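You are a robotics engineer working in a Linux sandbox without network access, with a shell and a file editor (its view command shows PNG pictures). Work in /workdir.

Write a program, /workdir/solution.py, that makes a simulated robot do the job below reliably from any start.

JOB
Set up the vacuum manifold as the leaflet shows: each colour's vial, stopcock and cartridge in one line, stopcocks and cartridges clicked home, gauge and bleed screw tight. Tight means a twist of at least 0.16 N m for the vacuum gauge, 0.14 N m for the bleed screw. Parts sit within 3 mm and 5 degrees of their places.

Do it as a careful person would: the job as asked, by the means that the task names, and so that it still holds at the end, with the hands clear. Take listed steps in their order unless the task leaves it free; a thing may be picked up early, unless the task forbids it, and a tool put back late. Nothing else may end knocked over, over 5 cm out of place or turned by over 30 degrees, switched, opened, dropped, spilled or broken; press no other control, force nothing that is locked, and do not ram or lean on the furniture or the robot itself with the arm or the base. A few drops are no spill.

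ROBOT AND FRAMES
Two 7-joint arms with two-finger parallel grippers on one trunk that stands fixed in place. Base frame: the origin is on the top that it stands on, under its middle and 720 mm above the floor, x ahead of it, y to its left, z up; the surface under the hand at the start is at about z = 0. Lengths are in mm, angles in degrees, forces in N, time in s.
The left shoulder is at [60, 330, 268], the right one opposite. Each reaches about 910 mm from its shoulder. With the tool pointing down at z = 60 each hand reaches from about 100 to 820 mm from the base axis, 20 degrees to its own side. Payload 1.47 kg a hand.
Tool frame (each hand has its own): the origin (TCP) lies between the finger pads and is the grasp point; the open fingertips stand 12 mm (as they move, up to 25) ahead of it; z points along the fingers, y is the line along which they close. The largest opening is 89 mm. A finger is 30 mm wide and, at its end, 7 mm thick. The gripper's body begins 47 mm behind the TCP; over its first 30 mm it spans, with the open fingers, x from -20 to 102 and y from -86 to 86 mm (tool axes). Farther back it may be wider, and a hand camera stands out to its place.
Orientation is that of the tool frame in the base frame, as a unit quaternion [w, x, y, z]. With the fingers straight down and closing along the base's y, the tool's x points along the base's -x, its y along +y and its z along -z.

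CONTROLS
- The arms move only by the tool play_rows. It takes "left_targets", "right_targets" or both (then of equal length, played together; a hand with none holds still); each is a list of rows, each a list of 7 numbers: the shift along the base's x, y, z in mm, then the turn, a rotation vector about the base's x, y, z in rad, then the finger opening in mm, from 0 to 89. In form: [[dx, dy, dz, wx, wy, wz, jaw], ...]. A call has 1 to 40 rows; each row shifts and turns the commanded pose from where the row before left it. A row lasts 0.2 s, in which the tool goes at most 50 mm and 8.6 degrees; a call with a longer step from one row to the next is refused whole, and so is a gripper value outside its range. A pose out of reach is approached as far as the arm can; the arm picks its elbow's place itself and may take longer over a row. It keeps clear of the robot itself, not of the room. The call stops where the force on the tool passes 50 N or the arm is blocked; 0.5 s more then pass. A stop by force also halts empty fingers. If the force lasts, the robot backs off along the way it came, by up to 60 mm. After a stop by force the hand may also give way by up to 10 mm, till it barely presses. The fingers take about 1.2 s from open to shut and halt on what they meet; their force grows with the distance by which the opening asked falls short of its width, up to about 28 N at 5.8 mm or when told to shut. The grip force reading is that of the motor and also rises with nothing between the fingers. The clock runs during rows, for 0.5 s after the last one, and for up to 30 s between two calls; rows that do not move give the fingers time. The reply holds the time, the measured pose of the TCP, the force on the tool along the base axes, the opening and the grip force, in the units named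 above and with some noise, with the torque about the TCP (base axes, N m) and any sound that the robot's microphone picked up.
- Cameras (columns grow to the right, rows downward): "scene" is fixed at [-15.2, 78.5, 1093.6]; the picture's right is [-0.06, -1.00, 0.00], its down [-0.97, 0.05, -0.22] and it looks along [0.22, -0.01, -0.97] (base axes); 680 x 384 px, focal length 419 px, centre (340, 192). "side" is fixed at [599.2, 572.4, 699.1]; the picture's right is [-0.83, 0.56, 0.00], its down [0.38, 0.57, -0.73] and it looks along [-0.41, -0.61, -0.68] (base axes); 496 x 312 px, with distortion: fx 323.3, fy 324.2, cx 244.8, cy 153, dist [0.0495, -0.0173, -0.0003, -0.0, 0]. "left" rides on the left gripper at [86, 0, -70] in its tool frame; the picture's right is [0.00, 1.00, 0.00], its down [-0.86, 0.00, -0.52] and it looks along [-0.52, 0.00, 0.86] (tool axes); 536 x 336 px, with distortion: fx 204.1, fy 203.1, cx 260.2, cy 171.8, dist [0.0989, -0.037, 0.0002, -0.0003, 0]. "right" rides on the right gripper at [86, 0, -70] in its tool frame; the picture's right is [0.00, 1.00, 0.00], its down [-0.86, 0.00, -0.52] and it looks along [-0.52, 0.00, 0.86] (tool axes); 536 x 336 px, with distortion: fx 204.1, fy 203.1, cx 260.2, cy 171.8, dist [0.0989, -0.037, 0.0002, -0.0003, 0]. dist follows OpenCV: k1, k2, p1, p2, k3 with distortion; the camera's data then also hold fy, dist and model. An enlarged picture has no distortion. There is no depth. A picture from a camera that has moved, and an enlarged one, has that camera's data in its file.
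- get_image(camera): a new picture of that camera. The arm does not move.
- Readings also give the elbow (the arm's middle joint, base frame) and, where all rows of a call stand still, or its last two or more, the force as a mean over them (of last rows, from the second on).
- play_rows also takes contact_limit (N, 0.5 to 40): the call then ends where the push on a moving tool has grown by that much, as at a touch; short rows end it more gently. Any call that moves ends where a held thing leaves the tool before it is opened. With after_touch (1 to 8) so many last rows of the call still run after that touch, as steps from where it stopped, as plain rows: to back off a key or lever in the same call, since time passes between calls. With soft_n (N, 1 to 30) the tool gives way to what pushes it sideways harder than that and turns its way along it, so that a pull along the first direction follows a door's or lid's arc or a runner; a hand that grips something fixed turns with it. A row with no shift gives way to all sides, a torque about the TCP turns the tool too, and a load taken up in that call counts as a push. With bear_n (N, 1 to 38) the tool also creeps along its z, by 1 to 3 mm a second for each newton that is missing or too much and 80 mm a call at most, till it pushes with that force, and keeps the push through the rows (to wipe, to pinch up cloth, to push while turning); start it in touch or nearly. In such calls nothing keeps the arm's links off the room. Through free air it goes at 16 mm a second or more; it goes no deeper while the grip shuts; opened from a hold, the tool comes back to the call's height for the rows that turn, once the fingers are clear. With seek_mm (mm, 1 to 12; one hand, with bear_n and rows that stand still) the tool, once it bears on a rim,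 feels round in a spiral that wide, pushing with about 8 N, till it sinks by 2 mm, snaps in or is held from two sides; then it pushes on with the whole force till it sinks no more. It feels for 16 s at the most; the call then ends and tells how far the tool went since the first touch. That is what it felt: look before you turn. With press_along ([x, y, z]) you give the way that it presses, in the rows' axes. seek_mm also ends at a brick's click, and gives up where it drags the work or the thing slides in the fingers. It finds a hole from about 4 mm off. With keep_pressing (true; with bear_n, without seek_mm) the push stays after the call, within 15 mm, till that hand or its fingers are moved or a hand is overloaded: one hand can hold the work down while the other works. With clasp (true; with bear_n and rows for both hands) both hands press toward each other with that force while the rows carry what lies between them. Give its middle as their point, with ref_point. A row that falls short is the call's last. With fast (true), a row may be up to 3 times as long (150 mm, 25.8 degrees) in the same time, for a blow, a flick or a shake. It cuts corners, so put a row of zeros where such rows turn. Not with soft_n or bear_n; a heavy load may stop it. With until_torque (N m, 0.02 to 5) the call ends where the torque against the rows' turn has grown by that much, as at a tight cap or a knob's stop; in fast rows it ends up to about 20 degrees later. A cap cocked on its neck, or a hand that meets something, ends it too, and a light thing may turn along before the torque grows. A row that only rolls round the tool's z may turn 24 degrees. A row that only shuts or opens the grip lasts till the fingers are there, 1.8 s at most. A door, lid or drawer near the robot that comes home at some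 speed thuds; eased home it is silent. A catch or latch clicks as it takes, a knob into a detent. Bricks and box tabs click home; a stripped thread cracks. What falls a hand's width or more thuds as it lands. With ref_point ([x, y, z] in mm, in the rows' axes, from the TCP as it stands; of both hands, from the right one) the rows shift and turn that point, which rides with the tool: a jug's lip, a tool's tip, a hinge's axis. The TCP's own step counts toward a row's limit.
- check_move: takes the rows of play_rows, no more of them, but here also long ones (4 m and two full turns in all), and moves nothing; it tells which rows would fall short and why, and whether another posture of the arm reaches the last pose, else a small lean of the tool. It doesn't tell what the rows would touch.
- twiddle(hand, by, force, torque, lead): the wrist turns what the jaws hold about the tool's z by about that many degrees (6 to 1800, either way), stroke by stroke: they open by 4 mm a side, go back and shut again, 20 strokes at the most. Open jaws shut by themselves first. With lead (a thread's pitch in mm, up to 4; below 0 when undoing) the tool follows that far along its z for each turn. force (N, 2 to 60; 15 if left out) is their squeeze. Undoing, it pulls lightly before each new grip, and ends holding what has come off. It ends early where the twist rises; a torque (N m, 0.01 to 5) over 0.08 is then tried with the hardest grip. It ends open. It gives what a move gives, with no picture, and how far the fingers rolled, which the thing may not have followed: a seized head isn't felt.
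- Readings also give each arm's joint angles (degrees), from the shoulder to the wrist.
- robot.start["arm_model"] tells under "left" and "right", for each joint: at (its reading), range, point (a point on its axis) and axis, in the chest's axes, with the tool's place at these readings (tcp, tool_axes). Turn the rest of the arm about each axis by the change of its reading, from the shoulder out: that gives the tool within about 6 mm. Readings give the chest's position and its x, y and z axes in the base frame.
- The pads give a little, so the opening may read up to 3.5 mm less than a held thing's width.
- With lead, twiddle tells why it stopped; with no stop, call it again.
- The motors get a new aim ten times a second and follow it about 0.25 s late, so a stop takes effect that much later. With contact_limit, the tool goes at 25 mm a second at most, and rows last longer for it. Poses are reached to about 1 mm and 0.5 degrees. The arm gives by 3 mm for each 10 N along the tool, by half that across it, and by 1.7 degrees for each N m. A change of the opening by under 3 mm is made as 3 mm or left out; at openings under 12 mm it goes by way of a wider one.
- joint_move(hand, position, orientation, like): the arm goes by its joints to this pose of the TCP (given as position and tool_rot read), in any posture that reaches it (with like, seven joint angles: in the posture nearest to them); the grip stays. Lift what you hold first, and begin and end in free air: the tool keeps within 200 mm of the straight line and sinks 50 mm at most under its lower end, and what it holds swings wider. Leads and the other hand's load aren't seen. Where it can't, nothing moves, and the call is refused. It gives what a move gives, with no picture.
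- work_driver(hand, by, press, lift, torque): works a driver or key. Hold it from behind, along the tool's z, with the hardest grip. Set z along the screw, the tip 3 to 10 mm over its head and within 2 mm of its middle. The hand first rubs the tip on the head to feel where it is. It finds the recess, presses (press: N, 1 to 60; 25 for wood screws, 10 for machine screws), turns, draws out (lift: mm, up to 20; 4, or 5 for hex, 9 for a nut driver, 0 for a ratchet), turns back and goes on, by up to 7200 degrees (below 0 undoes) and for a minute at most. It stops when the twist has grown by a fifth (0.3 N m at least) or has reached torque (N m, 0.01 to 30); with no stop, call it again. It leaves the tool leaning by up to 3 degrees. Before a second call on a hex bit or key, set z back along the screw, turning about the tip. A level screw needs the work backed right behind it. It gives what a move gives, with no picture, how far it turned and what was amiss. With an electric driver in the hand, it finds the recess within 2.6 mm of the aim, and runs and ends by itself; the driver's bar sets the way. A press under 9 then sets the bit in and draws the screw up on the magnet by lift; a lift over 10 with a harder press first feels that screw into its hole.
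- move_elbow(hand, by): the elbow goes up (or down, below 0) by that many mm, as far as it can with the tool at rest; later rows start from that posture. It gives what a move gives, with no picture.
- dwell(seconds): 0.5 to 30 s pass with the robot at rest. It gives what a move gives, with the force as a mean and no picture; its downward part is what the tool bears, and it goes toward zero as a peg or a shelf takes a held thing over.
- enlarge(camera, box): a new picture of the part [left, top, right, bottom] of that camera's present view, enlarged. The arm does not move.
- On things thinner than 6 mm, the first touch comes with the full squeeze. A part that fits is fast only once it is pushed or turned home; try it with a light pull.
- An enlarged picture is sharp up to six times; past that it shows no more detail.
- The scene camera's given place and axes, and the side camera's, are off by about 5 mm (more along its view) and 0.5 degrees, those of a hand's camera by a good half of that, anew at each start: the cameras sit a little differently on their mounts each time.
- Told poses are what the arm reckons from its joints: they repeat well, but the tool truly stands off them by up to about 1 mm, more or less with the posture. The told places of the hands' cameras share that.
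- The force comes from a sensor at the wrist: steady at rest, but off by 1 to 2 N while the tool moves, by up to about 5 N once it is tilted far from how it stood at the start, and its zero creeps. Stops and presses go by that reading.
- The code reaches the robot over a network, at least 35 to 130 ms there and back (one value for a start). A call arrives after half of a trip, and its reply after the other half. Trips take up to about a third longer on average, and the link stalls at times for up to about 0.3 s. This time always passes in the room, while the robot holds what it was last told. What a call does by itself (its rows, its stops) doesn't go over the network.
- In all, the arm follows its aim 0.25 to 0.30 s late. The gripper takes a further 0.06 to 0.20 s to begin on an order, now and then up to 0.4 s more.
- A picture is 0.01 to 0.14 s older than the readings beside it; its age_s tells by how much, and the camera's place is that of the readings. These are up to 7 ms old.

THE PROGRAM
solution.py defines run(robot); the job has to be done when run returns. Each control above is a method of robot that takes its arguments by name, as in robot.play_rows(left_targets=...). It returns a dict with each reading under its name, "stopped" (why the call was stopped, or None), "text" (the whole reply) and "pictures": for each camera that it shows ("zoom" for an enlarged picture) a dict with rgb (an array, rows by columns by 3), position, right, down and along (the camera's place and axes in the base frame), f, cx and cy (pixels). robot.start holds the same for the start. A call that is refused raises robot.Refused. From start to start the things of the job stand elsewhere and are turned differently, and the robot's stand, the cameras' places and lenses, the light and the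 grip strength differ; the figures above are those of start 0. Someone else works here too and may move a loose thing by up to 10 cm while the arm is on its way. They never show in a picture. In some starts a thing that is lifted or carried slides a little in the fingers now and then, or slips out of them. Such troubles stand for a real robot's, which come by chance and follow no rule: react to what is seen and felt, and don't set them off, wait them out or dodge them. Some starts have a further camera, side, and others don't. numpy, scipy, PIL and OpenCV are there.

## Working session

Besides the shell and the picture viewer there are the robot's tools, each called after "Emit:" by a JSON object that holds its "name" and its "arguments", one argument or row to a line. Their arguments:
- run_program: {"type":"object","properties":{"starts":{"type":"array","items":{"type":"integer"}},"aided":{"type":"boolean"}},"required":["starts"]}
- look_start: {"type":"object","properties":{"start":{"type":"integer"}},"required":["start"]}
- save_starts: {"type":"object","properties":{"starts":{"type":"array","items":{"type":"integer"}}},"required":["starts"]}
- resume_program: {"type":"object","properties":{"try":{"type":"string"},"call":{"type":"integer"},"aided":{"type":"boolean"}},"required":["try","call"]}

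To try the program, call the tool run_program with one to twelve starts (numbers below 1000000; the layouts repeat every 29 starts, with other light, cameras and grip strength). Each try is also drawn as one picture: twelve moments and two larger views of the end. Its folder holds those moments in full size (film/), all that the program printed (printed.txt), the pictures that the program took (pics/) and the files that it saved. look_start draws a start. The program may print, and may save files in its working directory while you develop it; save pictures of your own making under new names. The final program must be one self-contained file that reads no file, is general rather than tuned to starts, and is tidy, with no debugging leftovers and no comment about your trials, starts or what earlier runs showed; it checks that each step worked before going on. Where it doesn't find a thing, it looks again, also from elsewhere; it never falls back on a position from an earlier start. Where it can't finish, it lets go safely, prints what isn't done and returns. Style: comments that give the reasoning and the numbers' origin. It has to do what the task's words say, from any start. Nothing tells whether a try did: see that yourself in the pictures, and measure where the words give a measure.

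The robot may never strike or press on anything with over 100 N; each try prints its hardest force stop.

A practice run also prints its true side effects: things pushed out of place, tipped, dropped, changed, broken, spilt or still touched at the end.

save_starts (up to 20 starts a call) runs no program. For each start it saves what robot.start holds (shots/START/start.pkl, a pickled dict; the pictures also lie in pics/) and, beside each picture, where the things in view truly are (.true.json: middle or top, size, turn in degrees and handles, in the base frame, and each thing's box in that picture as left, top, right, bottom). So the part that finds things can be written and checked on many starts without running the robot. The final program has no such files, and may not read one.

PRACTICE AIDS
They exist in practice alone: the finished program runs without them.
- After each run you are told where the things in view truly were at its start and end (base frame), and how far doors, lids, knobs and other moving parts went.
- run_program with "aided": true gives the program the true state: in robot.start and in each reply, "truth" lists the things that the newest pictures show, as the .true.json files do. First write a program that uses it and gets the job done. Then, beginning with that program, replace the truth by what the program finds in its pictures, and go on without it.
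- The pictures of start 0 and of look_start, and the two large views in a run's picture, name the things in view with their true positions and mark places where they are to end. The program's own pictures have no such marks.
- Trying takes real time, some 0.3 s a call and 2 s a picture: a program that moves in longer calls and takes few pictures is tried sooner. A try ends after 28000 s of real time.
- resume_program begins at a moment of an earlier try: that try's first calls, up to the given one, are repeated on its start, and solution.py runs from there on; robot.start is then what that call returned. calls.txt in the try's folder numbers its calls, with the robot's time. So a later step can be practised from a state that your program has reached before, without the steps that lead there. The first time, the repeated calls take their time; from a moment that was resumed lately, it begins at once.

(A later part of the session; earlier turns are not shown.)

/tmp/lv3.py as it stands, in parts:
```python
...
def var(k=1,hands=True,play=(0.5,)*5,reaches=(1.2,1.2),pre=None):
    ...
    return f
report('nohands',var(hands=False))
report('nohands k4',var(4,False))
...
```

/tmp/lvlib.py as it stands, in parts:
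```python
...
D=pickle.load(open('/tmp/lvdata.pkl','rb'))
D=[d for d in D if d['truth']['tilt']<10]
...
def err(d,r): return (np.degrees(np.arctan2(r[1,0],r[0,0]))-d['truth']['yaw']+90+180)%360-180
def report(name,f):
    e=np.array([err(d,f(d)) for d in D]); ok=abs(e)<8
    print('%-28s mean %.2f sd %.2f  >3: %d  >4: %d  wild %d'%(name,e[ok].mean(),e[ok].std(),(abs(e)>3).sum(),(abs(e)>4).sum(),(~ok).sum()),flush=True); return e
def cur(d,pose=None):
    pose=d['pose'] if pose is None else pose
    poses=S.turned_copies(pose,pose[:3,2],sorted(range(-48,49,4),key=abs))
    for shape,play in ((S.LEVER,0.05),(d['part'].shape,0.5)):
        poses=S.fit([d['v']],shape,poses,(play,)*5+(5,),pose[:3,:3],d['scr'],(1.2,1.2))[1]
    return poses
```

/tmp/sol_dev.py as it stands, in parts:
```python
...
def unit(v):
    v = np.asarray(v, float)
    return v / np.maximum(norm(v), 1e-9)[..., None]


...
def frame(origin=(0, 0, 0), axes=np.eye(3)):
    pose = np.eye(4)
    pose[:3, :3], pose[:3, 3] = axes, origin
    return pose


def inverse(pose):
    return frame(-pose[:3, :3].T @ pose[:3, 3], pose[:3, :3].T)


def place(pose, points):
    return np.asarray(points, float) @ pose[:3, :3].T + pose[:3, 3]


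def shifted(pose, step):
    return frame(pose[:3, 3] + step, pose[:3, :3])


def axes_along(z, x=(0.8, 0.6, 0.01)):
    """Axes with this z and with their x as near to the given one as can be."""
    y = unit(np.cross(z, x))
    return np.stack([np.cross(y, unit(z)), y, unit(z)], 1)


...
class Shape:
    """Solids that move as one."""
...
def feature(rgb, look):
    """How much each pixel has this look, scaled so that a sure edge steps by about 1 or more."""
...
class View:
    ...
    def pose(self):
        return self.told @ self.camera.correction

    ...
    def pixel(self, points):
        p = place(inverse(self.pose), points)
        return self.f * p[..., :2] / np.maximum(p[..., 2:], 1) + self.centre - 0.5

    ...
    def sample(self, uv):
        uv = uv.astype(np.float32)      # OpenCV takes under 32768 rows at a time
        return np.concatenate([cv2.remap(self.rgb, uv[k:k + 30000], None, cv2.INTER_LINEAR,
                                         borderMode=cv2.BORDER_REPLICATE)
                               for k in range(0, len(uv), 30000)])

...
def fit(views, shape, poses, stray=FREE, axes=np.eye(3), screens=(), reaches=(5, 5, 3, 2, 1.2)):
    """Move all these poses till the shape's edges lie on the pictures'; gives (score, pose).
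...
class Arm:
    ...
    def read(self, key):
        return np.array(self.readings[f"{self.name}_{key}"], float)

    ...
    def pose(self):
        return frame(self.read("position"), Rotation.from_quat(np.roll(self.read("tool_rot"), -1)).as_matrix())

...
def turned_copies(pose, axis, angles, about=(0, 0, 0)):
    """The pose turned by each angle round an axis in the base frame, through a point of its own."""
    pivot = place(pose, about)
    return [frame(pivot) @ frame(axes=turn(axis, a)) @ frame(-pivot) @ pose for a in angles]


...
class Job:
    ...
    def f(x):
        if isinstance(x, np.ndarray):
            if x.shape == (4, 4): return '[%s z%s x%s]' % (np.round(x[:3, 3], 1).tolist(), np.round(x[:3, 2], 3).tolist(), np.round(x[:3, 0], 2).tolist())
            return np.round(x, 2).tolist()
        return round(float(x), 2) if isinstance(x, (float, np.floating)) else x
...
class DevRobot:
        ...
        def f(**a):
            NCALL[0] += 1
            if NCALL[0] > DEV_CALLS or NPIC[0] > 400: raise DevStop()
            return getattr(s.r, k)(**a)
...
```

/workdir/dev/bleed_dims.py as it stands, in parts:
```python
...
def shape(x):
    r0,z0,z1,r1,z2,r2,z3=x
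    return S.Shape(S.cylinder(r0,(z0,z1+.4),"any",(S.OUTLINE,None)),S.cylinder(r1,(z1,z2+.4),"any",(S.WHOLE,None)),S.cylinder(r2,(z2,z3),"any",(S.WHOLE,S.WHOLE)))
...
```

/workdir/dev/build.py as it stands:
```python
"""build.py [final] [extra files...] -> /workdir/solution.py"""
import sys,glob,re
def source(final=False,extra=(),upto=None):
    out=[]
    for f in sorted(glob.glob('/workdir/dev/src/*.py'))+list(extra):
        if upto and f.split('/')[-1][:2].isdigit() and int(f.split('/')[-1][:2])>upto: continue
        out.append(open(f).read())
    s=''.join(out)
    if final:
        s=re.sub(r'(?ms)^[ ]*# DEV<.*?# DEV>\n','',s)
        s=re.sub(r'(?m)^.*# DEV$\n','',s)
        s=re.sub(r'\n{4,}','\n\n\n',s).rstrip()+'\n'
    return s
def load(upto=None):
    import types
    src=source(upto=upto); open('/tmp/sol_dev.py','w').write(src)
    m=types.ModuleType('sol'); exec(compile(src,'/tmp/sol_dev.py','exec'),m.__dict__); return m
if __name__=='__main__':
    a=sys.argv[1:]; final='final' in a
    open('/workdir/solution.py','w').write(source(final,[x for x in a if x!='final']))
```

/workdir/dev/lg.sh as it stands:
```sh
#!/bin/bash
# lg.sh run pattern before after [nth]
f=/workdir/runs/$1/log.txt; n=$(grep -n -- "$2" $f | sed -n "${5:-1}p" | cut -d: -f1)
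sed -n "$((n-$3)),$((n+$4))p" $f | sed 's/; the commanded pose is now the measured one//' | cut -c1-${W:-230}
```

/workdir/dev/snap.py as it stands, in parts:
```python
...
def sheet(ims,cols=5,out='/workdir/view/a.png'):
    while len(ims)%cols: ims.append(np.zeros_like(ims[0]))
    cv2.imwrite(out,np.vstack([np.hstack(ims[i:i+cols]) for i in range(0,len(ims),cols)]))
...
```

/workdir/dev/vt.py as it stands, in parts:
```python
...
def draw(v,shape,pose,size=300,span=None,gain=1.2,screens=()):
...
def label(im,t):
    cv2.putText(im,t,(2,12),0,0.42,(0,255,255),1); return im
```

```bash
cd /workdir && cat > /tmp/lv4.py <<'E'
exec(open('/tmp/lvlib.py').read())
ys=np.arange(-10,10.01,0.1)
def strip(v,pose,x,zs,y0=0):
    # sideways is taken square to the line of sight
    c=S.place(pose,np.array([(x,0,z) for z in zs],float)); side=S.unit(np.cross(pose[:3,2],v.eye-c[0]))
    return v.sample(v.pixel(c[:,None]+ys[:,None]*side)),side
def centre(w):
    w=np.clip(w,0,1); return (w*ys).sum(-1)/np.maximum(w.sum(-1),1e-6), w.sum(-1)*0.1
rows=[]
for d in D:
    p=cur(d); v=d['v']; col=d['name'].split()[0]; r={'e':err(d,p),'run':d['run']}
    for nm,zs in (('low',np.arange(7,10.1,.5)),('top',np.arange(26.5,29.6,.5)),('mid',np.arange(13,18.1,.5))):
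        rgb,side=strip(v,p,0,zs); f=S.feature(rgb,col).mean(0)
        lvl=np.percentile(f[abs(ys)<6],80); on=np.nonzero(f>0.5*lvl)[0]
        r[nm]=(ys[on[0]]+ys[on[-1]])/2; r[nm+'w']=ys[on[-1]]-ys[on[0]]
        if nm=='low':
            m=rgb.min(-1).mean(0); lo=np.percentile(m[abs(ys)<6],20)
            L=np.interp(.5,*(lambda a:(np.maximum.accumulate(a),ys[ys<-4.5][::-1]))(((m[ys<-4.5]-lo)/(m[(ys<-7.3)&(ys>-8)].mean()-lo))[::-1]))
            Rr=np.interp(.5,*(lambda a:(np.maximum.accumulate(a),ys[ys>4.5]))(((m[ys>4.5]-lo)/(m[(ys>7.3)&(ys<8)].mean()-lo))))
            r['lowm']=(L+Rr)/2
    for nm,zs in (('lev_lo',np.arange(9.5,11.1,.5)),('lev_hi',np.arange(21,23.1,.5))):
        rgb,side=strip(v,p,11,zs); f=S.feature(rgb,col).mean(0); sel=abs(ys)<3.2
        w=1-f/max(np.percentile(f[abs(ys)<4],90),.3); r[nm],r[nm+'w']=centre(np.clip((w-.25)/.5,0,1)*sel)
        m=rgb.min(-1).mean(0); lo,hi=np.percentile(m[abs(ys)<4],(10,85)); r[nm+'m'],_=centre(np.clip(((m-lo)/(hi-lo)-.3)/.4,0,1)*sel)
    r['dy']=(S.inverse(d['tool'])@p)[1,3]; r['tool']=S.place(S.inverse(d['tool'])@p,(0,0,20))[1]
    rows.append(r)
pickle.dump(rows,open('/tmp/lvrows.pkl','wb'))
rows=[r for r in rows if abs(r['e'])<8]
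A={k:np.array([r[k] for r in rows]) for k in rows[0] if k!='run'}
for k in A: print(k,'%.2f %.2f corr %.2f'%(A[k].mean(),A[k].std(),np.corrcoef(A[k],A['e'])[0,1]))
k=np.degrees(1/11)
for lev in ('lev_lo','lev_hi','lev_lom','lev_him'):
    for b in ('low','lowm','top','mid'):
        e=A['e']+k*(A[lev]-A[b]); print(lev,b,'%.2f %.2f'%(np.median(e),e.std()),end=' | ')
    print()
X=np.c_[[A[k] for k in ('low','lowm','top','mid','lev_lo','lev_hi','lev_lom','lev_him','tool')]].T; X=np.c_[X,np.ones(len(X))]
c=np.linalg.lstsq(X,-A['e'],rcond=None)[0]; print(np.round(c/k,2),(X@c+A['e']).std())
E
timeout 550 python /tmp/lv4.py
```

```text
e 0.56 1.60 corr 1.00
low -0.01 1.03 corr 0.32
loww 12.61 2.03 corr 0.05
lowm 0.04 0.51 corr 0.07
top 0.03 0.33 corr 0.60
topw 12.34 0.79 corr -0.04
mid -0.02 0.36 corr 0.65
midw 12.85 0.79 corr -0.04
lev_lo 0.01 0.33 corr -0.32
lev_low 3.53 0.61 corr -0.08
lev_lom -0.01 0.36 corr -0.32
lev_hi 0.01 0.33 corr -0.32
lev_hiw 4.00 0.64 corr -0.01
lev_him 0.01 0.21 corr -0.26
dy 0.18 0.47 corr 0.17
tool 0.17 0.49 corr 0.13
lev_lo low 0.66 6.31 | lev_lo lowm -0.18 3.37 | lev_lo top 0.30 2.14 | lev_lo mid 0.92 2.71 | 
lev_hi low 0.71 6.50 | lev_hi lowm -0.09 3.10 | lev_hi top 0.22 2.21 | lev_hi mid 0.94 2.33 | 
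lev_lom low 0.53 6.51 | lev_lom lowm -0.24 3.42 | lev_lom top 0.22 2.30 | lev_lom mid 0.81 2.84 | 
lev_him low 0.72 4.67 | lev_him lowm -0.14 3.00 | lev_him top 0.21 1.55 | lev_him mid 0.81 1.20 | 
[ 0.01 -0.   -0.28 -0.48  0.18  0.12 -0.16  0.6  -0.1  -0.1 ] 0.8588557868136806
```

```bash
cd /workdir; cat dev/resume.py
```

```text
"""resume.py RUN k : build solution.py that goes on from snapshot @k; prints the call to resume at. Optional: a python statement to run in place of the job."""
import sys,pickle,base64,subprocess,re
d,k=sys.argv[1],int(sys.argv[2]); body=sys.argv[3] if len(sys.argv)>3 else None
snaps=[]
with open(f'/workdir/runs/{d}/snaps.pkl','rb') as f:
    while True:
        try: snaps.append(pickle.load(f))
        except Exception: break
w=snaps[k]['world']; w=dict(w,truth={}); t=w['readings']['time']
src='''
WORLD = pickle.loads(__import__('base64').b64decode(%r))
def run(robot):
    if 'arm_model' not in robot.start: robot.start['arm_model'] = WORLD['arm_model']
    for n in ('left','right'): robot.start.setdefault('pictures',{})[n]=robot.get_image(camera=n)['pictures'][n]
    dev_install()
    job = Job(DevRobot(robot)); JOB.append(job); scout = job.scout
    def un(x):
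        if isinstance(x,tuple) and x and isinstance(x[0],str): return job.arms[x[1]=='right'] if x[0]=='@arm' else job.room.things[x[1]]
        return [un(y) for y in x] if isinstance(x,list) else x
    for a,(load,grip,opening,corr,gains) in zip(job.arms,WORLD['arms']):
        a.load,a.grip,a.opening,a.camera.correction,a.camera.gains=un(load),grip,opening,corr,gains
    for t,p,l in zip(job.room.things,WORLD['poses'],WORLD['leads']):
        t.pose=p
        if hasattr(t,'leads'): t.leads=list(l)
    scout.home.update(un(WORLD['home']))
    job.look_around = lambda: True
    P = {p.name: p for p in scout.parts}
    try: %s
    except DevStop: print('dev stop')
    except Exception:
        note(traceback.format_exc()); print(traceback.format_exc()[-700:])
''' 
start=int(d.split('start')[-1])
w['arm_model']=pickle.load(open(f'/workdir/shots/{start%29}/start.pkl','rb'))['arm_model']
open('/tmp/xr.py','w').write(src%(base64.b64encode(pickle.dumps(w)).decode(), body or 'job.work()'))
subprocess.run(['python','/workdir/dev/build.py','/tmp/xr.py'])
L=open(f'/workdir/runs/{d}/calls.txt').read().split('\n')
print('time',t,'#',w['call'])
for l in L[max(w['call']-6,0):w['call']+1]: print(l[:100])
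```

```bash
cd /workdir && cat > /tmp/lv5.py <<'E'
exec(open('/tmp/lvlib.py').read())
P=[cur(d) for d in D]
ys=np.arange(-9,9.01,0.1)
def strips(v,pose,x,zs):
    c=S.place(pose,np.array([(x,0,z) for z in zs],float)); side=S.unit(np.cross(pose[:3,2],v.eye-c[0]))
    return v.sample(v.pixel(c[:,None]+ys[:,None]*side))
def middle(level,half):
    "offset at which a band of this half width gathers most"
    w=np.clip(half+0.5-abs(ys[:,None]-ys),0,1)
    return ys[(level@w).argmax(-1)]
def m1(zb,zl,fb,fl,hb=6.5,hl=1.8,rowwise=False):
    def f(i):
        d,p=D[i],P[i]; col=d['name'].split()[0]
        b=fb(strips(d['v'],p,0,zb),col); l=fl(strips(d['v'],p,11.5,zl),col)
        l=np.where(abs(ys)<4.5,l,l[:,abs(ys)<4.5].min())
        if rowwise: return np.degrees((np.median(middle(l,hl))-np.median(middle(b,hb)))/11.3)
        return np.degrees((middle(l.mean(0),hl)-middle(b.mean(0),hb))/11.3)
    return f
E0=np.array([err(d,p) for d,p in zip(D,P)]); ok=abs(E0)<8
def rep(n,f):
    e=(E0+np.array([f(i) for i in range(len(D))]))[ok]; print('%-30s mean %.2f sd %.2f mad %.2f >2.5:%d max %.1f'%(n,e.mean(),e.std(),1.48*np.median(abs(e-np.median(e))),(abs(e-e.mean())>2.5).sum(),abs(e).max()),flush=True); return e
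col=lambda rgb,c: S.feature(rgb,c)
lum=lambda rgb,c: rgb.min(-1)
mx=lambda rgb,c: np.minimum(rgb.max(-1),np.percentile(rgb.max(-1)[:,abs(ys)<6],15))
chroma=lambda rgb,c: np.minimum(np.ptp(rgb,axis=-1),np.percentile(np.ptp(rgb,axis=-1)[:,abs(ys)<6],50))
nocol=lambda rgb,c: -S.feature(rgb,c)
loglum=lambda rgb,c: S.feature(rgb,'white')
for zb in ((13,18),(15,27),(20,29)):
  for nb,fb in (('col',col),('chroma',chroma),('mx',mx)):
    for zl in ((20,23.5),):
      for nl,fl in (('lum',lum),('log',loglum),('nocol',nocol)):
        rep(f'{zb} {nb} {zl} {nl}',m1(np.arange(*zb,.5),np.arange(*zl,.5),fb,fl))
E
timeout 550 python /tmp/lv5.py
```

```text
(13, 18) col (20, 23.5) lum    mean 0.53 sd 1.50 mad 0.95 >2.5:15 max 7.3
(13, 18) col (20, 23.5) log    mean 0.53 sd 1.45 mad 0.92 >2.5:14 max 7.3
(13, 18) col (20, 23.5) nocol  mean 0.67 sd 4.06 mad 1.07 >2.5:31 max 14.9
(13, 18) chroma (20, 23.5) lum mean 0.36 sd 1.53 mad 1.07 >2.5:17 max 7.3
(13, 18) chroma (20, 23.5) log mean 0.36 sd 1.49 mad 1.09 >2.5:14 max 7.3
(13, 18) chroma (20, 23.5) nocol mean 0.49 sd 4.17 mad 1.10 >2.5:34 max 15.2
(13, 18) mx (20, 23.5) lum     mean 0.06 sd 2.36 mad 1.41 >2.5:37 max 10.6
(13, 18) mx (20, 23.5) log     mean 0.06 sd 2.35 mad 1.47 >2.5:34 max 10.6
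(13, 18) mx (20, 23.5) nocol   mean 0.19 sd 5.00 mad 1.60 >2.5:40 max 23.8
(15, 27) col (20, 23.5) lum    mean 0.50 sd 1.81 mad 1.21 >2.5:23 max 8.3
(15, 27) col (20, 23.5) log    mean 0.50 sd 1.76 mad 1.23 >2.5:22 max 8.3
(15, 27) col (20, 23.5) nocol  mean 0.64 sd 3.95 mad 1.34 >2.5:35 max 14.1
(15, 27) chroma (20, 23.5) lum mean 0.40 sd 1.70 mad 1.18 >2.5:24 max 7.4
(15, 27) chroma (20, 23.5) log mean 0.40 sd 1.65 mad 1.18 >2.5:21 max 7.4
(15, 27) chroma (20, 23.5) nocol mean 0.53 sd 4.06 mad 1.22 >2.5:31 max 14.2
(15, 27) mx (20, 23.5) lum     mean 0.29 sd 3.02 mad 1.77 >2.5:56 max 11.1
(15, 27) mx (20, 23.5) log     mean 0.29 sd 3.02 mad 1.77 >2.5:55 max 11.1
(15, 27) mx (20, 23.5) nocol   mean 0.42 sd 5.80 mad 1.67 >2.5:51 max 24.3
(20, 29) col (20, 23.5) lum    mean 0.44 sd 1.87 mad 1.24 >2.5:23 max 8.4
(20, 29) col (20, 23.5) log    mean 0.44 sd 1.82 mad 1.23 >2.5:22 max 8.4
(20, 29) col (20, 23.5) nocol  mean 0.57 sd 3.91 mad 1.34 >2.5:33 max 14.1
(20, 29) chroma (20, 23.5) lum mean 0.36 sd 1.71 mad 1.15 >2.5:23 max 7.9
(20, 29) chroma (20, 23.5) log mean 0.36 sd 1.66 mad 1.13 >2.5:21 max 7.9
(20, 29) chroma (20, 23.5) nocol mean 0.49 sd 4.05 mad 1.14 >2.5:32 max 13.7
(20, 29) mx (20, 23.5) lum     mean 0.43 sd 3.09 mad 1.94 >2.5:61 max 10.6
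(20, 29) mx (20, 23.5) log     mean 0.43 sd 3.11 mad 1.95 >2.5:59 max 10.6
(20, 29) mx (20, 23.5) nocol   mean 0.56 sd 5.83 mad 1.98 >2.5:59 max 23.8
```

```bash
cd /workdir && cat > /tmp/lv6.py <<'E'
src=open('/tmp/lv5.py').read().split('for zb in')[0]; exec(src)
def span(level,share,window):
    "midway between the outermost places at which the level passes this share of its range"
    l=level[abs(ys)<window]; y=ys[abs(ys)<window]; lo,hi=np.percentile(l,(5,85))
    on=y[l>lo+share*(hi-lo)]; return (on[0]+on[-1])/2
def m2(zb,zl,fb,fl,sb=.5,sl=.5,rowwise=False,xl=11.5):
    def f(i):
        d,p=D[i],P[i]; col=d['name'].split()[0]
        b=fb(strips(d['v'],p,0,np.arange(*zb,.5)),col); l=fl(strips(d['v'],p,xl,np.arange(*zl,.5)),col)
        if rowwise: return np.degrees((np.median([span(r,sl,4) for r in l])-np.median([span(r,sb,9) for r in b]))/11.3)
        return np.degrees((span(l.mean(0),sl,4)-span(b.mean(0),sb,9))/11.3)
    return f
chroma=lambda rgb,c: np.ptp(rgb,axis=-1)
for zb in ((10,15),(13,18),(12,24)):
  for nb,fb in (('col',col),('chroma',chroma)):
    for sb in (.25,.5):
      for rw in (False,True):
        rep(f'{zb} {nb} {sb} {rw}',m2(zb,(20,23.5),fb,lum,sb,.5,rw))
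for zl in ((9,11),(9,23.5),(19,23.5),(21,24)):
  for sl in (.3,.5,.7):
    rep(f'{zl} {sl}',m2((13,18),zl,col,lum,.5,sl,True))
E
timeout 550 python /tmp/lv6.py
```

```text
(10, 15) col 0.25 False        mean 0.44 sd 3.03 mad 1.90 >2.5:45 max 11.9
(10, 15) col 0.25 True         mean 0.39 sd 3.26 mad 1.98 >2.5:45 max 12.1
(10, 15) col 0.5 False         mean 0.68 sd 3.26 mad 1.88 >2.5:43 max 11.4
(10, 15) col 0.5 True          mean 0.62 sd 3.39 mad 1.71 >2.5:46 max 13.9
(10, 15) chroma 0.25 False     mean 0.46 sd 2.79 mad 1.23 >2.5:38 max 10.6
(10, 15) chroma 0.25 True      mean 0.35 sd 3.08 mad 1.15 >2.5:41 max 13.2
(10, 15) chroma 0.5 False      mean 0.43 sd 3.22 mad 1.06 >2.5:42 max 13.0
(10, 15) chroma 0.5 True       mean 0.39 sd 3.09 mad 1.04 >2.5:41 max 13.6
(13, 18) col 0.25 False        mean 0.17 sd 2.20 mad 1.94 >2.5:35 max 8.3
(13, 18) col 0.25 True         mean 0.07 sd 2.33 mad 1.88 >2.5:38 max 7.9
(13, 18) col 0.5 False         mean 0.65 sd 1.70 mad 1.20 >2.5:18 max 8.5
(13, 18) col 0.5 True          mean 0.60 sd 1.77 mad 1.29 >2.5:19 max 7.8
(13, 18) chroma 0.25 False     mean 0.29 sd 1.74 mad 1.11 >2.5:19 max 7.8
(13, 18) chroma 0.25 True      mean 0.16 sd 1.79 mad 1.22 >2.5:17 max 7.3
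(13, 18) chroma 0.5 False      mean 0.56 sd 1.97 mad 1.06 >2.5:32 max 8.3
(13, 18) chroma 0.5 True       mean 0.43 sd 1.81 mad 0.95 >2.5:26 max 7.6
(12, 24) col 0.25 False        mean 0.22 sd 2.25 mad 1.97 >2.5:32 max 8.3
(12, 24) col 0.25 True         mean 0.06 sd 2.31 mad 1.88 >2.5:36 max 7.8
(12, 24) col 0.5 False         mean 0.61 sd 1.68 mad 1.15 >2.5:18 max 8.3
(12, 24) col 0.5 True          mean 0.46 sd 1.79 mad 1.46 >2.5:19 max 7.8
(12, 24) chroma 0.25 False     mean 0.37 sd 1.74 mad 1.22 >2.5:20 max 7.8
(12, 24) chroma 0.25 True      mean 0.24 sd 1.75 mad 1.33 >2.5:18 max 7.3
(12, 24) chroma 0.5 False      mean 0.67 sd 1.88 mad 1.23 >2.5:35 max 8.0
(12, 24) chroma 0.5 True       mean 0.67 sd 1.76 mad 1.30 >2.5:29 max 6.6
(9, 11) 0.3                    mean 0.69 sd 3.65 mad 1.26 >2.5:55 max 18.1
(9, 11) 0.5                    mean 0.58 sd 3.81 mad 1.21 >2.5:54 max 18.6
(9, 11) 0.7                    mean 0.51 sd 4.01 mad 1.31 >2.5:52 max 19.2
(9, 23.5) 0.3                  mean 0.54 sd 1.80 mad 1.12 >2.5:10 max 13.2
(9, 23.5) 0.5                  mean 0.40 sd 1.86 mad 1.17 >2.5:13 max 13.7
(9, 23.5) 0.7                  mean 0.49 sd 1.75 mad 1.07 >2.5:18 max 12.0
(19, 23.5) 0.3                 mean 0.68 sd 2.23 mad 1.41 >2.5:33 max 9.5
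(19, 23.5) 0.5                 mean 0.58 sd 2.09 mad 1.36 >2.5:29 max 9.3
(19, 23.5) 0.7                 mean 0.71 sd 2.03 mad 1.26 >2.5:25 max 8.8
(21, 24) 0.3                   mean 0.96 sd 1.63 mad 1.11 >2.5:16 max 7.7
(21, 24) 0.5                   mean 0.71 sd 1.34 mad 1.03 >2.5:10 max 6.2
(21, 24) 0.7                   mean 0.74 sd 1.42 mad 0.99 >2.5:12 max 6.2
```

```bash
cd /workdir && cat > /tmp/lv7.py <<'E'
exec(open('/tmp/lv3.py').read().split("report('nohands'")[0])
for k,hands,play,reaches in ((1,True,(0.5,)*5,(2,2)),(1,True,(0.5,)*5,(3,3,3)),(3,False,(0.5,)*5,(2,2,2)),(3,False,(0.5,)*5,(3,3,3)),(3,False,(1,1,1,1,1),(3,3,3,3)),(3,False,(1,1,1,1,1),(4,4,4,4)),(3,True,(1,1,1,1,1),(3,3,3,3)),(1,True,(0.05,)*5,(1.2,1.2)),(1,True,(0.05,)*5,(3,3))):
    report(str((k,hands,play[0],reaches)),var(k,hands,play,reaches))
E
timeout 550 python /tmp/lv7.py
```

```text
(1, True, 0.5, (2, 2))       mean 0.52 sd 1.28  >3: 3  >4: 1  wild 1
(1, True, 0.5, (3, 3, 3))    mean 0.48 sd 1.26  >3: 5  >4: 1  wild 1
(3, False, 0.5, (2, 2, 2))   mean 0.70 sd 1.27  >3: 7  >4: 2  wild 1
(3, False, 0.5, (3, 3, 3))   mean 0.60 sd 1.12  >3: 7  >4: 3  wild 1
(3, False, 1, (3, 3, 3, 3))  mean 0.60 sd 1.08  >3: 7  >4: 2  wild 1
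(3, False, 1, (4, 4, 4, 4))  mean 0.54 sd 1.16  >3: 5  >4: 2  wild 1
(3, True, 1, (3, 3, 3, 3))   mean 0.57 sd 1.13  >3: 6  >4: 2  wild 1
(1, True, 0.05, (1.2, 1.2))  mean 0.53 sd 1.64  >3: 20  >4: 1  wild 1
(1, True, 0.05, (3, 3))      mean 0.49 sd 1.39  >3: 8  >4: 1  wild 1
```

```bash
cd /workdir && cat > /tmp/lv8.py <<'E'
exec(open('/tmp/lv3.py').read().split("report('nohands'")[0])
def grip(d):
    part,tool,pose,views=d['part'],d['tool'],d['pose'],[d['v']]
    axes=S.axes_along(views[0].eye-S.place(pose,part.shape.middle),tool[:3,1]); stray=np.array((1,6,0.2,10,1,1))
    poses=[S.shifted(p,k*axes[:,1]) for k in (0,-5,5) for p in S.turned_copies(pose,tool[:3,1],(0,-12,12,-25,25),part.stem+part.length*S.Z)]
    score,found=S.fit(views,part.shape,pose,stray*(1,1,1,.3,1,1),axes,d['scr'],(3,2,1.2))
    s2,o=S.fit(views,part.shape,poses,stray,axes,d['scr'])
    return o if s2>score+.08 else found
for d in D: d['g']=grip(d)
def wrap(f):
    def g(d):
        keep=d['pose']; d['pose']=d['g']; r=f(d); d['pose']=keep; return r
    return g
for k,hands,play,reaches in ((1,True,(0.5,)*5,(3,3,3)),(1,True,(1,)*5,(3,3,3,3)),(1,True,(1,)*5,(2.5,)*4),(2,True,(1,)*5,(3,3,3,3)),(3,True,(1,)*5,(3,3,3,3))):
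    f=wrap(var(k,hands,play,reaches)); e=report(str((k,hands,play[0],reaches)),f)
order=np.argsort(-abs(e))[:8]
sheet([label(draw(D[i]['v'],D[i]['part'].shape,f(D[i]),300,span=44,screens=D[i]['scr']),'%s %d e%.1f t%s'%(D[i]['run'][-3:],D[i]['k'],e[i],D[i]['truth']['tilt'])) for i in order],4)
E
timeout 570 python /tmp/lv8.py
```

```text
(1, True, 0.5, (3, 3, 3))    mean 0.48 sd 1.36  >3: 7  >4: 5  wild 1
(1, True, 1, (3, 3, 3, 3))   mean 0.49 sd 1.34  >3: 7  >4: 5  wild 1
(1, True, 1, (2.5, 2.5, 2.5, 2.5)) mean 0.52 sd 1.38  >3: 7  >4: 5  wild 1
(2, True, 1, (3, 3, 3, 3))   mean 0.53 sd 1.30  >3: 8  >4: 4  wild 1
(3, True, 1, (3, 3, 3, 3))   mean 0.57 sd 1.31  >3: 7  >4: 4  wild 1
```

View /workdir/view/a.png

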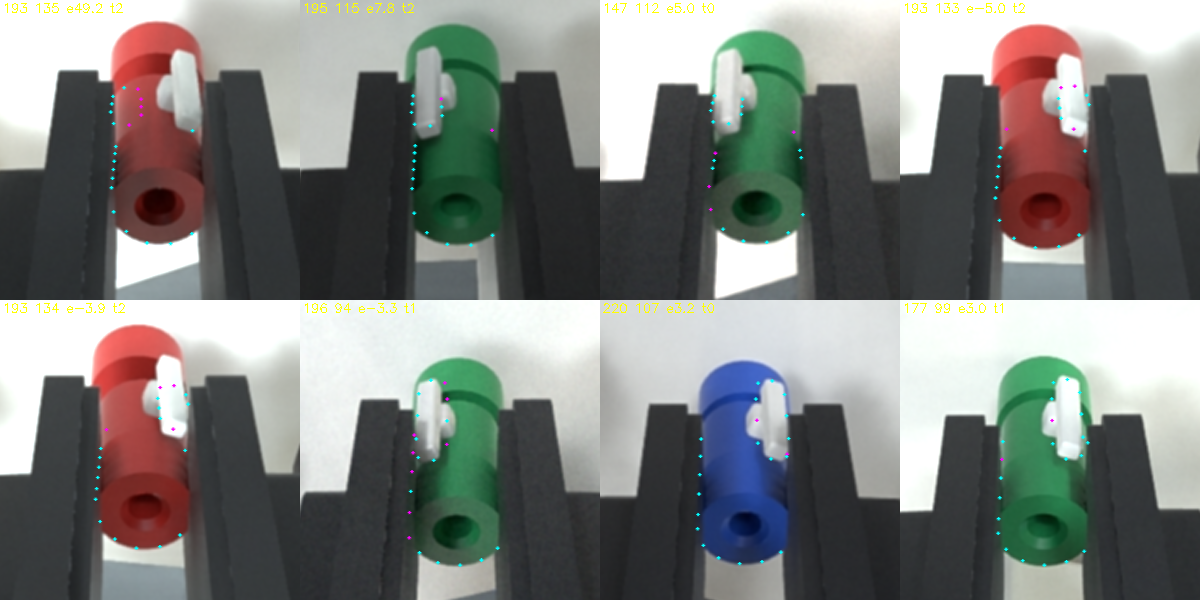

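```bash
cd /workdir && cat > /tmp/lv9.py <<'E'
exec(open('/tmp/lvlib.py').read())
def mk(starts,play=1,reaches=(3,3,3),r0=(1.2,1.2),p0=0.05):
    def f(d):
        pose=d['pose']; v=[d['v']]
        P=[pose]+[S.frame(d['seat'][:3,3]+h*S.Z,S.axes_along(S.Z,pose[:3,0])) for h in starts]
        if starts:
            b=S.Shape(d['part'].shape.solids[1]) if 'b' not in d['part'].__dict__ else d['part'].b; d['part'].b=b
            fs=[S.fit(v,b,p,(1,1,1,1,1,.05),pose[:3,:3],d['scr'],(3,2)) for p in P]
            sc=[s+0.12*(i==0) for i,(s,_) in enumerate(fs)]
            pose=P[int(np.argmax(sc))]; d['pick']=int(np.argmax(sc))
        poses=S.turned_copies(pose,pose[:3,2],sorted(range(-48,49,4),key=abs))
        poses=S.fit(v,S.LEVER,poses,(p0,)*5+(5,),pose[:3,:3],d['scr'],r0)[1]
        return S.fit(v,d['part'].shape,poses,(play,)*5+(5,),pose[:3,:3],d['scr'],reaches)[1]
    return f
report('plain',mk(()))
report('plain r0 3',mk((),r0=(3,2)))
report('plain r0 3 p.5',mk((),r0=(3,2),p0=.5))
e=report('port',mk((1,4),r0=(3,2))); print([(d['run'][-3:],d['k'],d['pick'],round(x,1)) for d,x in zip(D,e) if d['pick'] or abs(x)>3])
E
timeout 570 python /tmp/lv9.py
```

```text
plain                        mean 0.48 sd 1.19  >3: 2  >4: 1  wild 1
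plain r0 3                   mean 0.49 sd 1.15  >3: 2  >4: 1  wild 1
plain r0 3 p.5               mean 0.52 sd 1.28  >3: 4  >4: 1  wild 1
port                         mean 0.51 sd 1.16  >3: 2  >4: 1  wild 1
[('193', 116, 2, np.float64(2.3)), ('193', 133, 0, np.float64(12.0)), ('193', 135, 2, np.float64(2.9)), ('196', 93, 0, np.float64(-3.2))]
```

```bash
cd /workdir && cat > /tmp/h.py <<'E'
import re,glob,numpy as np,collections
H=collections.defaultdict(list)
for f in sorted(glob.glob('/workdir/runs/03[23]_*/log.txt')):
    st=None;t0=0;z0={'l':0,'r':0}
    for l in open(f):
        m=re.match(r'(PASS|SET|ASIDE) (.*?) (left|right) ',l)
        if m: st=(m[1],m[2].split()[-1],m[3][0]); top=0
        if re.match(r'(PICK|TIGHTEN|SETBACK|HOME|CONFIRM|fit_grip|track)',l):
            if st and top: H[st[:2]].append(top)
            st=None
        m=re.match(r'   \. ([\d.]+) #\d+ (.) (\w+) .*?\[([-\d.]+), ([-\d.]+), ([-\d.]+)\] F',l)
        if m and st and m[2]==st[2]: top=max(top,float(m[6]))
for k,v in sorted(H.items()): print(k,len(v),np.percentile(v,(10,50,75,90,100)).round())
E
python /tmp/h.py; grep -h -A14 "^DROPPED" runs/0[23]*/log.txt | grep -E "^DROPPED|^locate" | cut -c1-110; for r in 033_start196:"red cartridge" 033_start220:"red cartridge" 029_start151:x; do :; done
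```

```text
('ASIDE', 'cartridge') 9 [269. 400. 400. 417. 485.]
('ASIDE', 'stopcock') 42 [169. 342. 400. 401. 431.]
('PASS', 'cartridge') 94 [182. 219. 244. 317. 443.]
('PASS', 'gauge') 2 [175. 204. 222. 233. 241.]
('PASS', 'screw') 2 [178. 191. 199. 204. 208.]
('PASS', 'stopcock') 107 [174. 205. 238. 313. 360.]
('SET', 'cartridge') 93 [236. 267. 296. 376. 449.]
('SET', 'gauge') 24 [178. 179. 188. 234. 391.]
('SET', 'lid') 24 [166. 167. 169. 241. 355.]
('SET', 'screw') 24 [174. 175. 177. 212. 234.]
('SET', 'stopcock') 100 [175. 216. 234. 239. 274.]
('SET', 'vial') 96 [194. 195. 204. 205. 492.]
DROPPED green cartridge [[341.8, -149.9, 107.4] z[-0.819, -0.001, -0.573] x[-0.57, -0.0, 0.82]]
locate green cartridge 0.72 [[340.2, -151.3, 7.2] z[0.999, 0.018, 0.047] x[-0.02, 1.0, 0.0]] rivals [] pic #94
DROPPED green cartridge [[377.2, -107.4, 146.8] z[0.211, 0.107, -0.972] x[0.86, 0.45, 0.24]]
locate green cartridge 0.87 [[310.0, -112.5, 7.2] z[0.708, 0.705, 0.047] x[-0.71, 0.71, 0.0]] rivals [] pic #9
DROPPED blue stopcock [[430.3, -100.9, 161.1] z[0.068, 0.079, -0.995] x[-0.68, -0.72, -0.1]]
locate blue stopcock 0.86 [[468.0, -134.0, 6.5] z[-0.999, 0.043, -0.0] x[0.04, 0.94, -0.34]] rivals [0.1] pic 
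DROPPED yellow stopcock [[182.4, 67.7, 211.7] z[0.004, 0.205, -0.979] x[0.02, 0.98, 0.21]]
DROPPED blue stopcock [[323.1, -81.8, 197.4] z[-0.016, -0.678, -0.735] x[0.91, 0.29, -0.29]]
locate red stopcock 0.81 [[197.2, -166.3, 6.5] z[-0.912, -0.41, -0.0] x[-0.39, 0.86, -0.34]] rivals [0.13] pic
locate blue cartridge 0.8 [[268.7, -151.0, 7.2] z[-0.944, 0.326, 0.047] x[-0.33, -0.95, -0.0]] rivals [0.29] p
DROPPED yellow stopcock [[386.6, -350.2, 141.2] z[0.026, -0.205, -0.978] x[0.13, -0.97, 0.21]]
locate yellow stopcock 0.67 [[387.6, -331.8, 22.5] z[-0.191, -0.982, -0.0] x[-0.92, 0.18, -0.34]] rivals [0.29
DROPPED red stopcock [[386.5, 138.1, 202.0] z[0.141, 0.643, -0.752] x[-0.18, 0.76, 0.62]]
DROPPED red cartridge [[330.0, -210.9, 183.4] z[0.005, 0.686, -0.728] x[-0.0, 0.73, 0.69]]
locate red cartridge 0.79 [[328.2, -229.7, 23.2] z[0.077, 0.996, 0.047] x[-1.0, 0.08, 0.0]] rivals [] pic #761
DROPPED vacuum gauge [[172.4, -215.2, 103.6] z[-0.441, -0.235, -0.866] x[0.77, 0.4, -0.5]]
locate vacuum gauge 0.95 [[165.8, -216.4, -0.0] z[-0.0, -0.0, 1.0] x[0.99, 0.13, 0.0]] rivals [0.47] pic #261 
DROPPED red cartridge [[373.3, -289.6, 137.6] z[-0.314, 0.301, -0.9] x[0.65, -0.62, -0.43]]
locate red cartridge 0.77 [[317.6, -262.0, 7.2] z[0.568, -0.821, 0.047] x[0.82, 0.57, 0.0]] rivals [] pic #867
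```

```bash
cd /workdir && for s in "192|didn't get the red" "193|didn't get the yellow" "186|didn't get the bleed"; do r=${s%%|*}; p=${s##*|}; f=runs/033_start$r/log.txt; n=$(grep -n "$p" $f | head -1 | cut -d: -f1); q=$(grep -n "^PICK" $f | awk -F: -v n=$n '$1<n{l=$1} END{print l}'); sed -n "${q}p" $f | cut -c1-270;  sed -n "$((n-7)),$((n))p" $f | grep -v "^@" | cut -c1-170; echo; done; W=200 dev/lg.sh 033_start193 "can't get at the green" 10 0 | grep -v "^@"; W=200 dev/lg.sh 033_start193 "didn't get the green" 14 0 | grep -v "^@"; W=200 dev/lg.sh 033_start193 "didn't go in" 24 0 | grep -v "^@"
```

```text
PICK red stopcock right pass cost 4.72 tool [[197.2, -225.6, 28.1] z[0.093, -0.047, -0.995] x[-0.89, 0.45, -0.1]] w 18.1 32.1 grip [[0.0, 2.6, 21.8] z[-0.995, 0.0, 0.105] x[0.04, -0.94, 0.34]] pic #323 err [-0.1, 0.1, -0.4] tilt 90/90 yaw 64.0
   . 700.7 #329 r play_  [191.2, -222.2, 92.0] F [-0.1, -0.1, 0.5] gap 32.4 
track red stopcock 0.85 [[200.3, -223.4, 6.5] z[0.899, -0.437, 0.0] x[-0.41, -0.85, -0.34]] moved 1.1 pic #330 err [-0.0, 1.2, -0.4] tilt 90/90 yaw 64.0
   . 701.6 #331 r play_  [191.9, -222.5, 83.1] F [-0.1, -0.4, 0.5] gap 32.4 
   . 705.9 #332 r play_ {'contact_limit': 4} [198.0, -223.9, 27.6] F [0.1, -0.3, 0.6] gap 32.4 
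   . 707.4 #333 r play_  [198.0, -223.9, 27.6] F [0.0, -0.2, 0.5] gap 0.0 
   . 708.8 #334 r play_  [198.0, -223.9, 27.5] F [0.1, -0.3, 0.5] gap 31.9 
SETBACK the fingers didn't get the red stopcock right

PICK yellow stopcock right lay aside cost 10.4 tool [[186.5, -221.2, 30.8] z[-0.197, -0.459, -0.866] x[0.34, 0.8, -0.5]] w 18.1 32.1 grip [[-12.1, -2.6, 35.1] z[0.866, 0.0, -0.5] x[0.17, 0.94, 0.3]] pic #371 err [0.9, 0.1, -0.4] tilt 90/90 yaw 157.0
   . 825.0 #376 r play_  [199.3, -191.2, 87.1] F [-0.1, 0.6, 0.1] gap 31.6 
track yellow stopcock 0.82 [[173.0, -245.3, 6.5] z[0.396, 0.918, -0.0] x[0.86, -0.37, -0.34]] moved 0.65 pic #377 err [0.8, 0.8, -0.4] tilt 90/90 yaw 157.0
   . 826.1 #378 r play_  [197.1, -195.3, 78.3] F [-0.2, 0.6, 0.0] gap 31.6 
   . 830.4 #379 r play_ {'contact_limit': 4} [187.4, -220.7, 31.7] F [-0.2, 0.7, 0.1] gap 31.6 
   . 831.8 #380 r play_  [187.3, -220.8, 31.6] F [-0.1, 0.7, 0.3] gap 0.0 
   . 833.3 #381 r play_  [187.3, -220.8, 31.6] F [-0.2, 0.7, 0.2] gap 32.0 
SETBACK the fingers didn't get the yellow stopcock right

PICK bleed screw right set in cost 0.43 tool [[376.2, -88.0, 43.5] z[0.0, 0.0, -1.0] x[1.0, -0.09, 0.0]] w 23.56 37.56 grip [[0.0, -0.0, 43.5] z[-0.0, 0.0, -1.0] x[0.97, -0.26, -0.0]] pic #256 err [1.2, 0.0, 0.2] tilt 0/0 yaw -137.0
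   . 480.2 #260 r play_  [375.9, -88.3, 109.2] F [0.1, -0.3, -0.3] gap 37.6 
track bleed screw 0.69 [[376.9, -88.1, -0.0] z[-0.0, 0.0, 1.0] x[0.99, 0.17, 0.0]] moved 0.74 pic #261 err [1.9, -0.1, 0.2] tilt 0/0 yaw -137.0
   . 481.2 #262 r play_  [377.3, -88.0, 98.7] F [0.3, -0.2, -0.1] gap 37.6 
   . 485.5 #263 r play_ {'contact_limit': 4} [377.4, -88.5, 42.3] F [0.3, -0.1, -0.2] gap 37.6 
   . 486.9 #264 r play_  [377.3, -88.5, 42.3] F [0.4, -0.1, -0.2] gap 0.0 
   . 488.6 #265 r play_  [377.3, -88.5, 42.3] F [0.3, -0.2, -0.3] gap 38.0 
SETBACK the fingers didn't get the bleed screw right

   . 1104.3 #540 l joint {'dq': 1.4} [329.8, 225.1, 174.3] F [0.2, -0.1, -0.1] gap 12.8 
   . 1107.6 #541 r joint {'dq': 1.5} [544.5, -297.5, 338.7] F [-0.1, 0.5, 0.4] gap 26.8 
   . 1110.7 #542 r joint {'dq': 2.8} [332.1, 101.8, 269.2] F [-0.3, 0.7, 0.2] gap 26.8 
fit_grip green stopcock 2 0.51 tip,top moved [[1.47, 0.96, 3.75], [1.4, 0.11, 1.93]] grip [[3.0, -1.7, 23.6] z[0.997, -0.033, -0.062] x[0.01, 0.93, -0.36]] pic #544 err [1.5, 1.7, 1.9] tilt 41/41 yaw 
  taking 0 0 0
   . right check_move ['right hand would fall short: row 1 (row 1: joint 7 at its end (1 is at the shoulder); short by 44.0 mm and 22.0 degrees; another posture of the arm reaches the last pose)']
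   . 1112.2 #546 r play_  [332.3, 101.7, 269.2] F [-0.2, 0.8, 0.2] gap 26.8 
   . 1113.1 #547 r play_  [332.3, 101.7, 269.2] F [-0.4, 0.8, 0.3] gap 26.8 
SETBACK the other hand can't get at the green stopcock
fit_grip green stopcock 2 0.47 tip,top moved [[-1.13, 0.05, 1.42], [-1.13, 0.57, 1.24]] grip [[1.9, -1.6, 25.0] z[0.998, -0.015, -0.069] x[-0.02, 0.88, -0.47]] pic #555 err [0.8, 2.3, -0.5] tilt 43/43
  taking 0 0 0
   . 1132.2 #557 r play_  [330.6, -137.4, 207.3] F [-0.1, 1.1, 0.0] gap 26.8 
fit_grip green stopcock 3 0.55 tip,top moved [[0.97, -0.41, -0.04], [0.98, -0.02, 0.05]] grip [[2.8, -2.0, 24.9] z[0.998, -0.001, -0.066] x[-0.0, 1.0, -0.07]] pic #558 err [0.7, -0.1, -0.5] tilt 43/43
  taking 0 0 0
   . 1134.3 #560 r play_  [331.1, -138.3, 208.4] F [-0.2, 1.0, 0.3] gap 26.8 
   . 1137.0 #561 r play_ {'contact_limit': 4} [330.9, -121.8, 190.2] F [-0.1, 0.7, 0.3] gap 26.8 
   . 1138.7 #562 r play_  [330.8, -122.0, 189.8] F [-0.5, 0.0, 0.2] gap 17.2 
   . 1140.1 #563 r play_  [330.8, -122.0, 189.8] F [-0.3, 0.9, 0.2] gap 26.8 
   . 1141.8 #564 r play_  [331.7, -196.2, 270.9] F [-0.5, 0.9, -0.1] gap 26.8 
SETBACK the other hand didn't get the green stopcock right
  light stopcock [-0.1, -0.0, 2.88]
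   . 1227.1 #615 r play_  [327.1, -60.2, 152.2] F [-1.3, -0.8, 3.3] gap 12.4 
   . 1228.0 #616 r play_  [327.1, -60.5, 152.2] F [-0.4, 1.9, 2.4] gap 12.4 
   . 1228.8 #617 r play_  [327.1, -60.5, 152.3] F [-0.3, 1.2, 0.8] gap 12.4 
  lever -7.09
   . 1230.1 #619 r play_  [326.8, -60.3, 152.3] F [-0.1, 0.4, 0.2] gap 12.4 
  lever -1.11
   . 1233.0 #621 r play_ {'bear_n': 22, 'soft_n': 7.333333333333333} [328.4, -59.3, 148.1] F [-3.4, -4.4, 20.7] gap 12.0 
  firm stopcock [1.26, 0.76, -1.33]
   . 1235.7 #622 r play_ {'bear_n': 22, 'soft_n': 7.333333333333333} [328.5, -59.2, 148.1] F [-4.2, -5.0, 23.0] gap 12.0 
  firm stopcock [1.36, 0.86, -1.33]
   . 1236.5 #623 r play_  [327.9, -60.0, 147.8] F [0.8, 0.0, 10.4] gap 12.0 
   . 1237.4 #624 r play_  [327.9, -60.1, 148.0] F [2.0, 0.9, 6.5] gap 12.0 
   . 1238.3 #625 r play_  [327.7, -60.4, 148.6] F [2.2, 1.5, 4.8] gap 12.0 
track manifold lid 0.76 [[331.7, -40.7, 86.0] z[-0.0, -0.0, 1.0] x[-0.01, -1.0, -0.0]] moved 0.29 pic #626 err [0.7, -0.7, 4.0] tilt 0/0 yaw -90.0
   . 1240.1 #627 r play_  [326.1, -61.5, 154.5] F [0.1, 0.5, -0.4] gap 12.0 
track manifold lid 0.76 [[330.4, -41.7, 86.0] z[-0.0, -0.0, 1.0] x[-0.01, -1.0, -0.0]] moved 1.81 pic #628 err [0.4, -0.7, 4.0] tilt 0/0 yaw -90.0
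  HOLDS [[331.7, -40.7, 86.0] z[-0.0, -0.0, 1.0] x[-0.01, -1.0, -0.0]] [[330.4, -41.7, 86.0] z[-0.0, -0.0, 1.0] x[-0.01, -1.0, -0.0]]
SETBACK the green stopcock didn't go in
```

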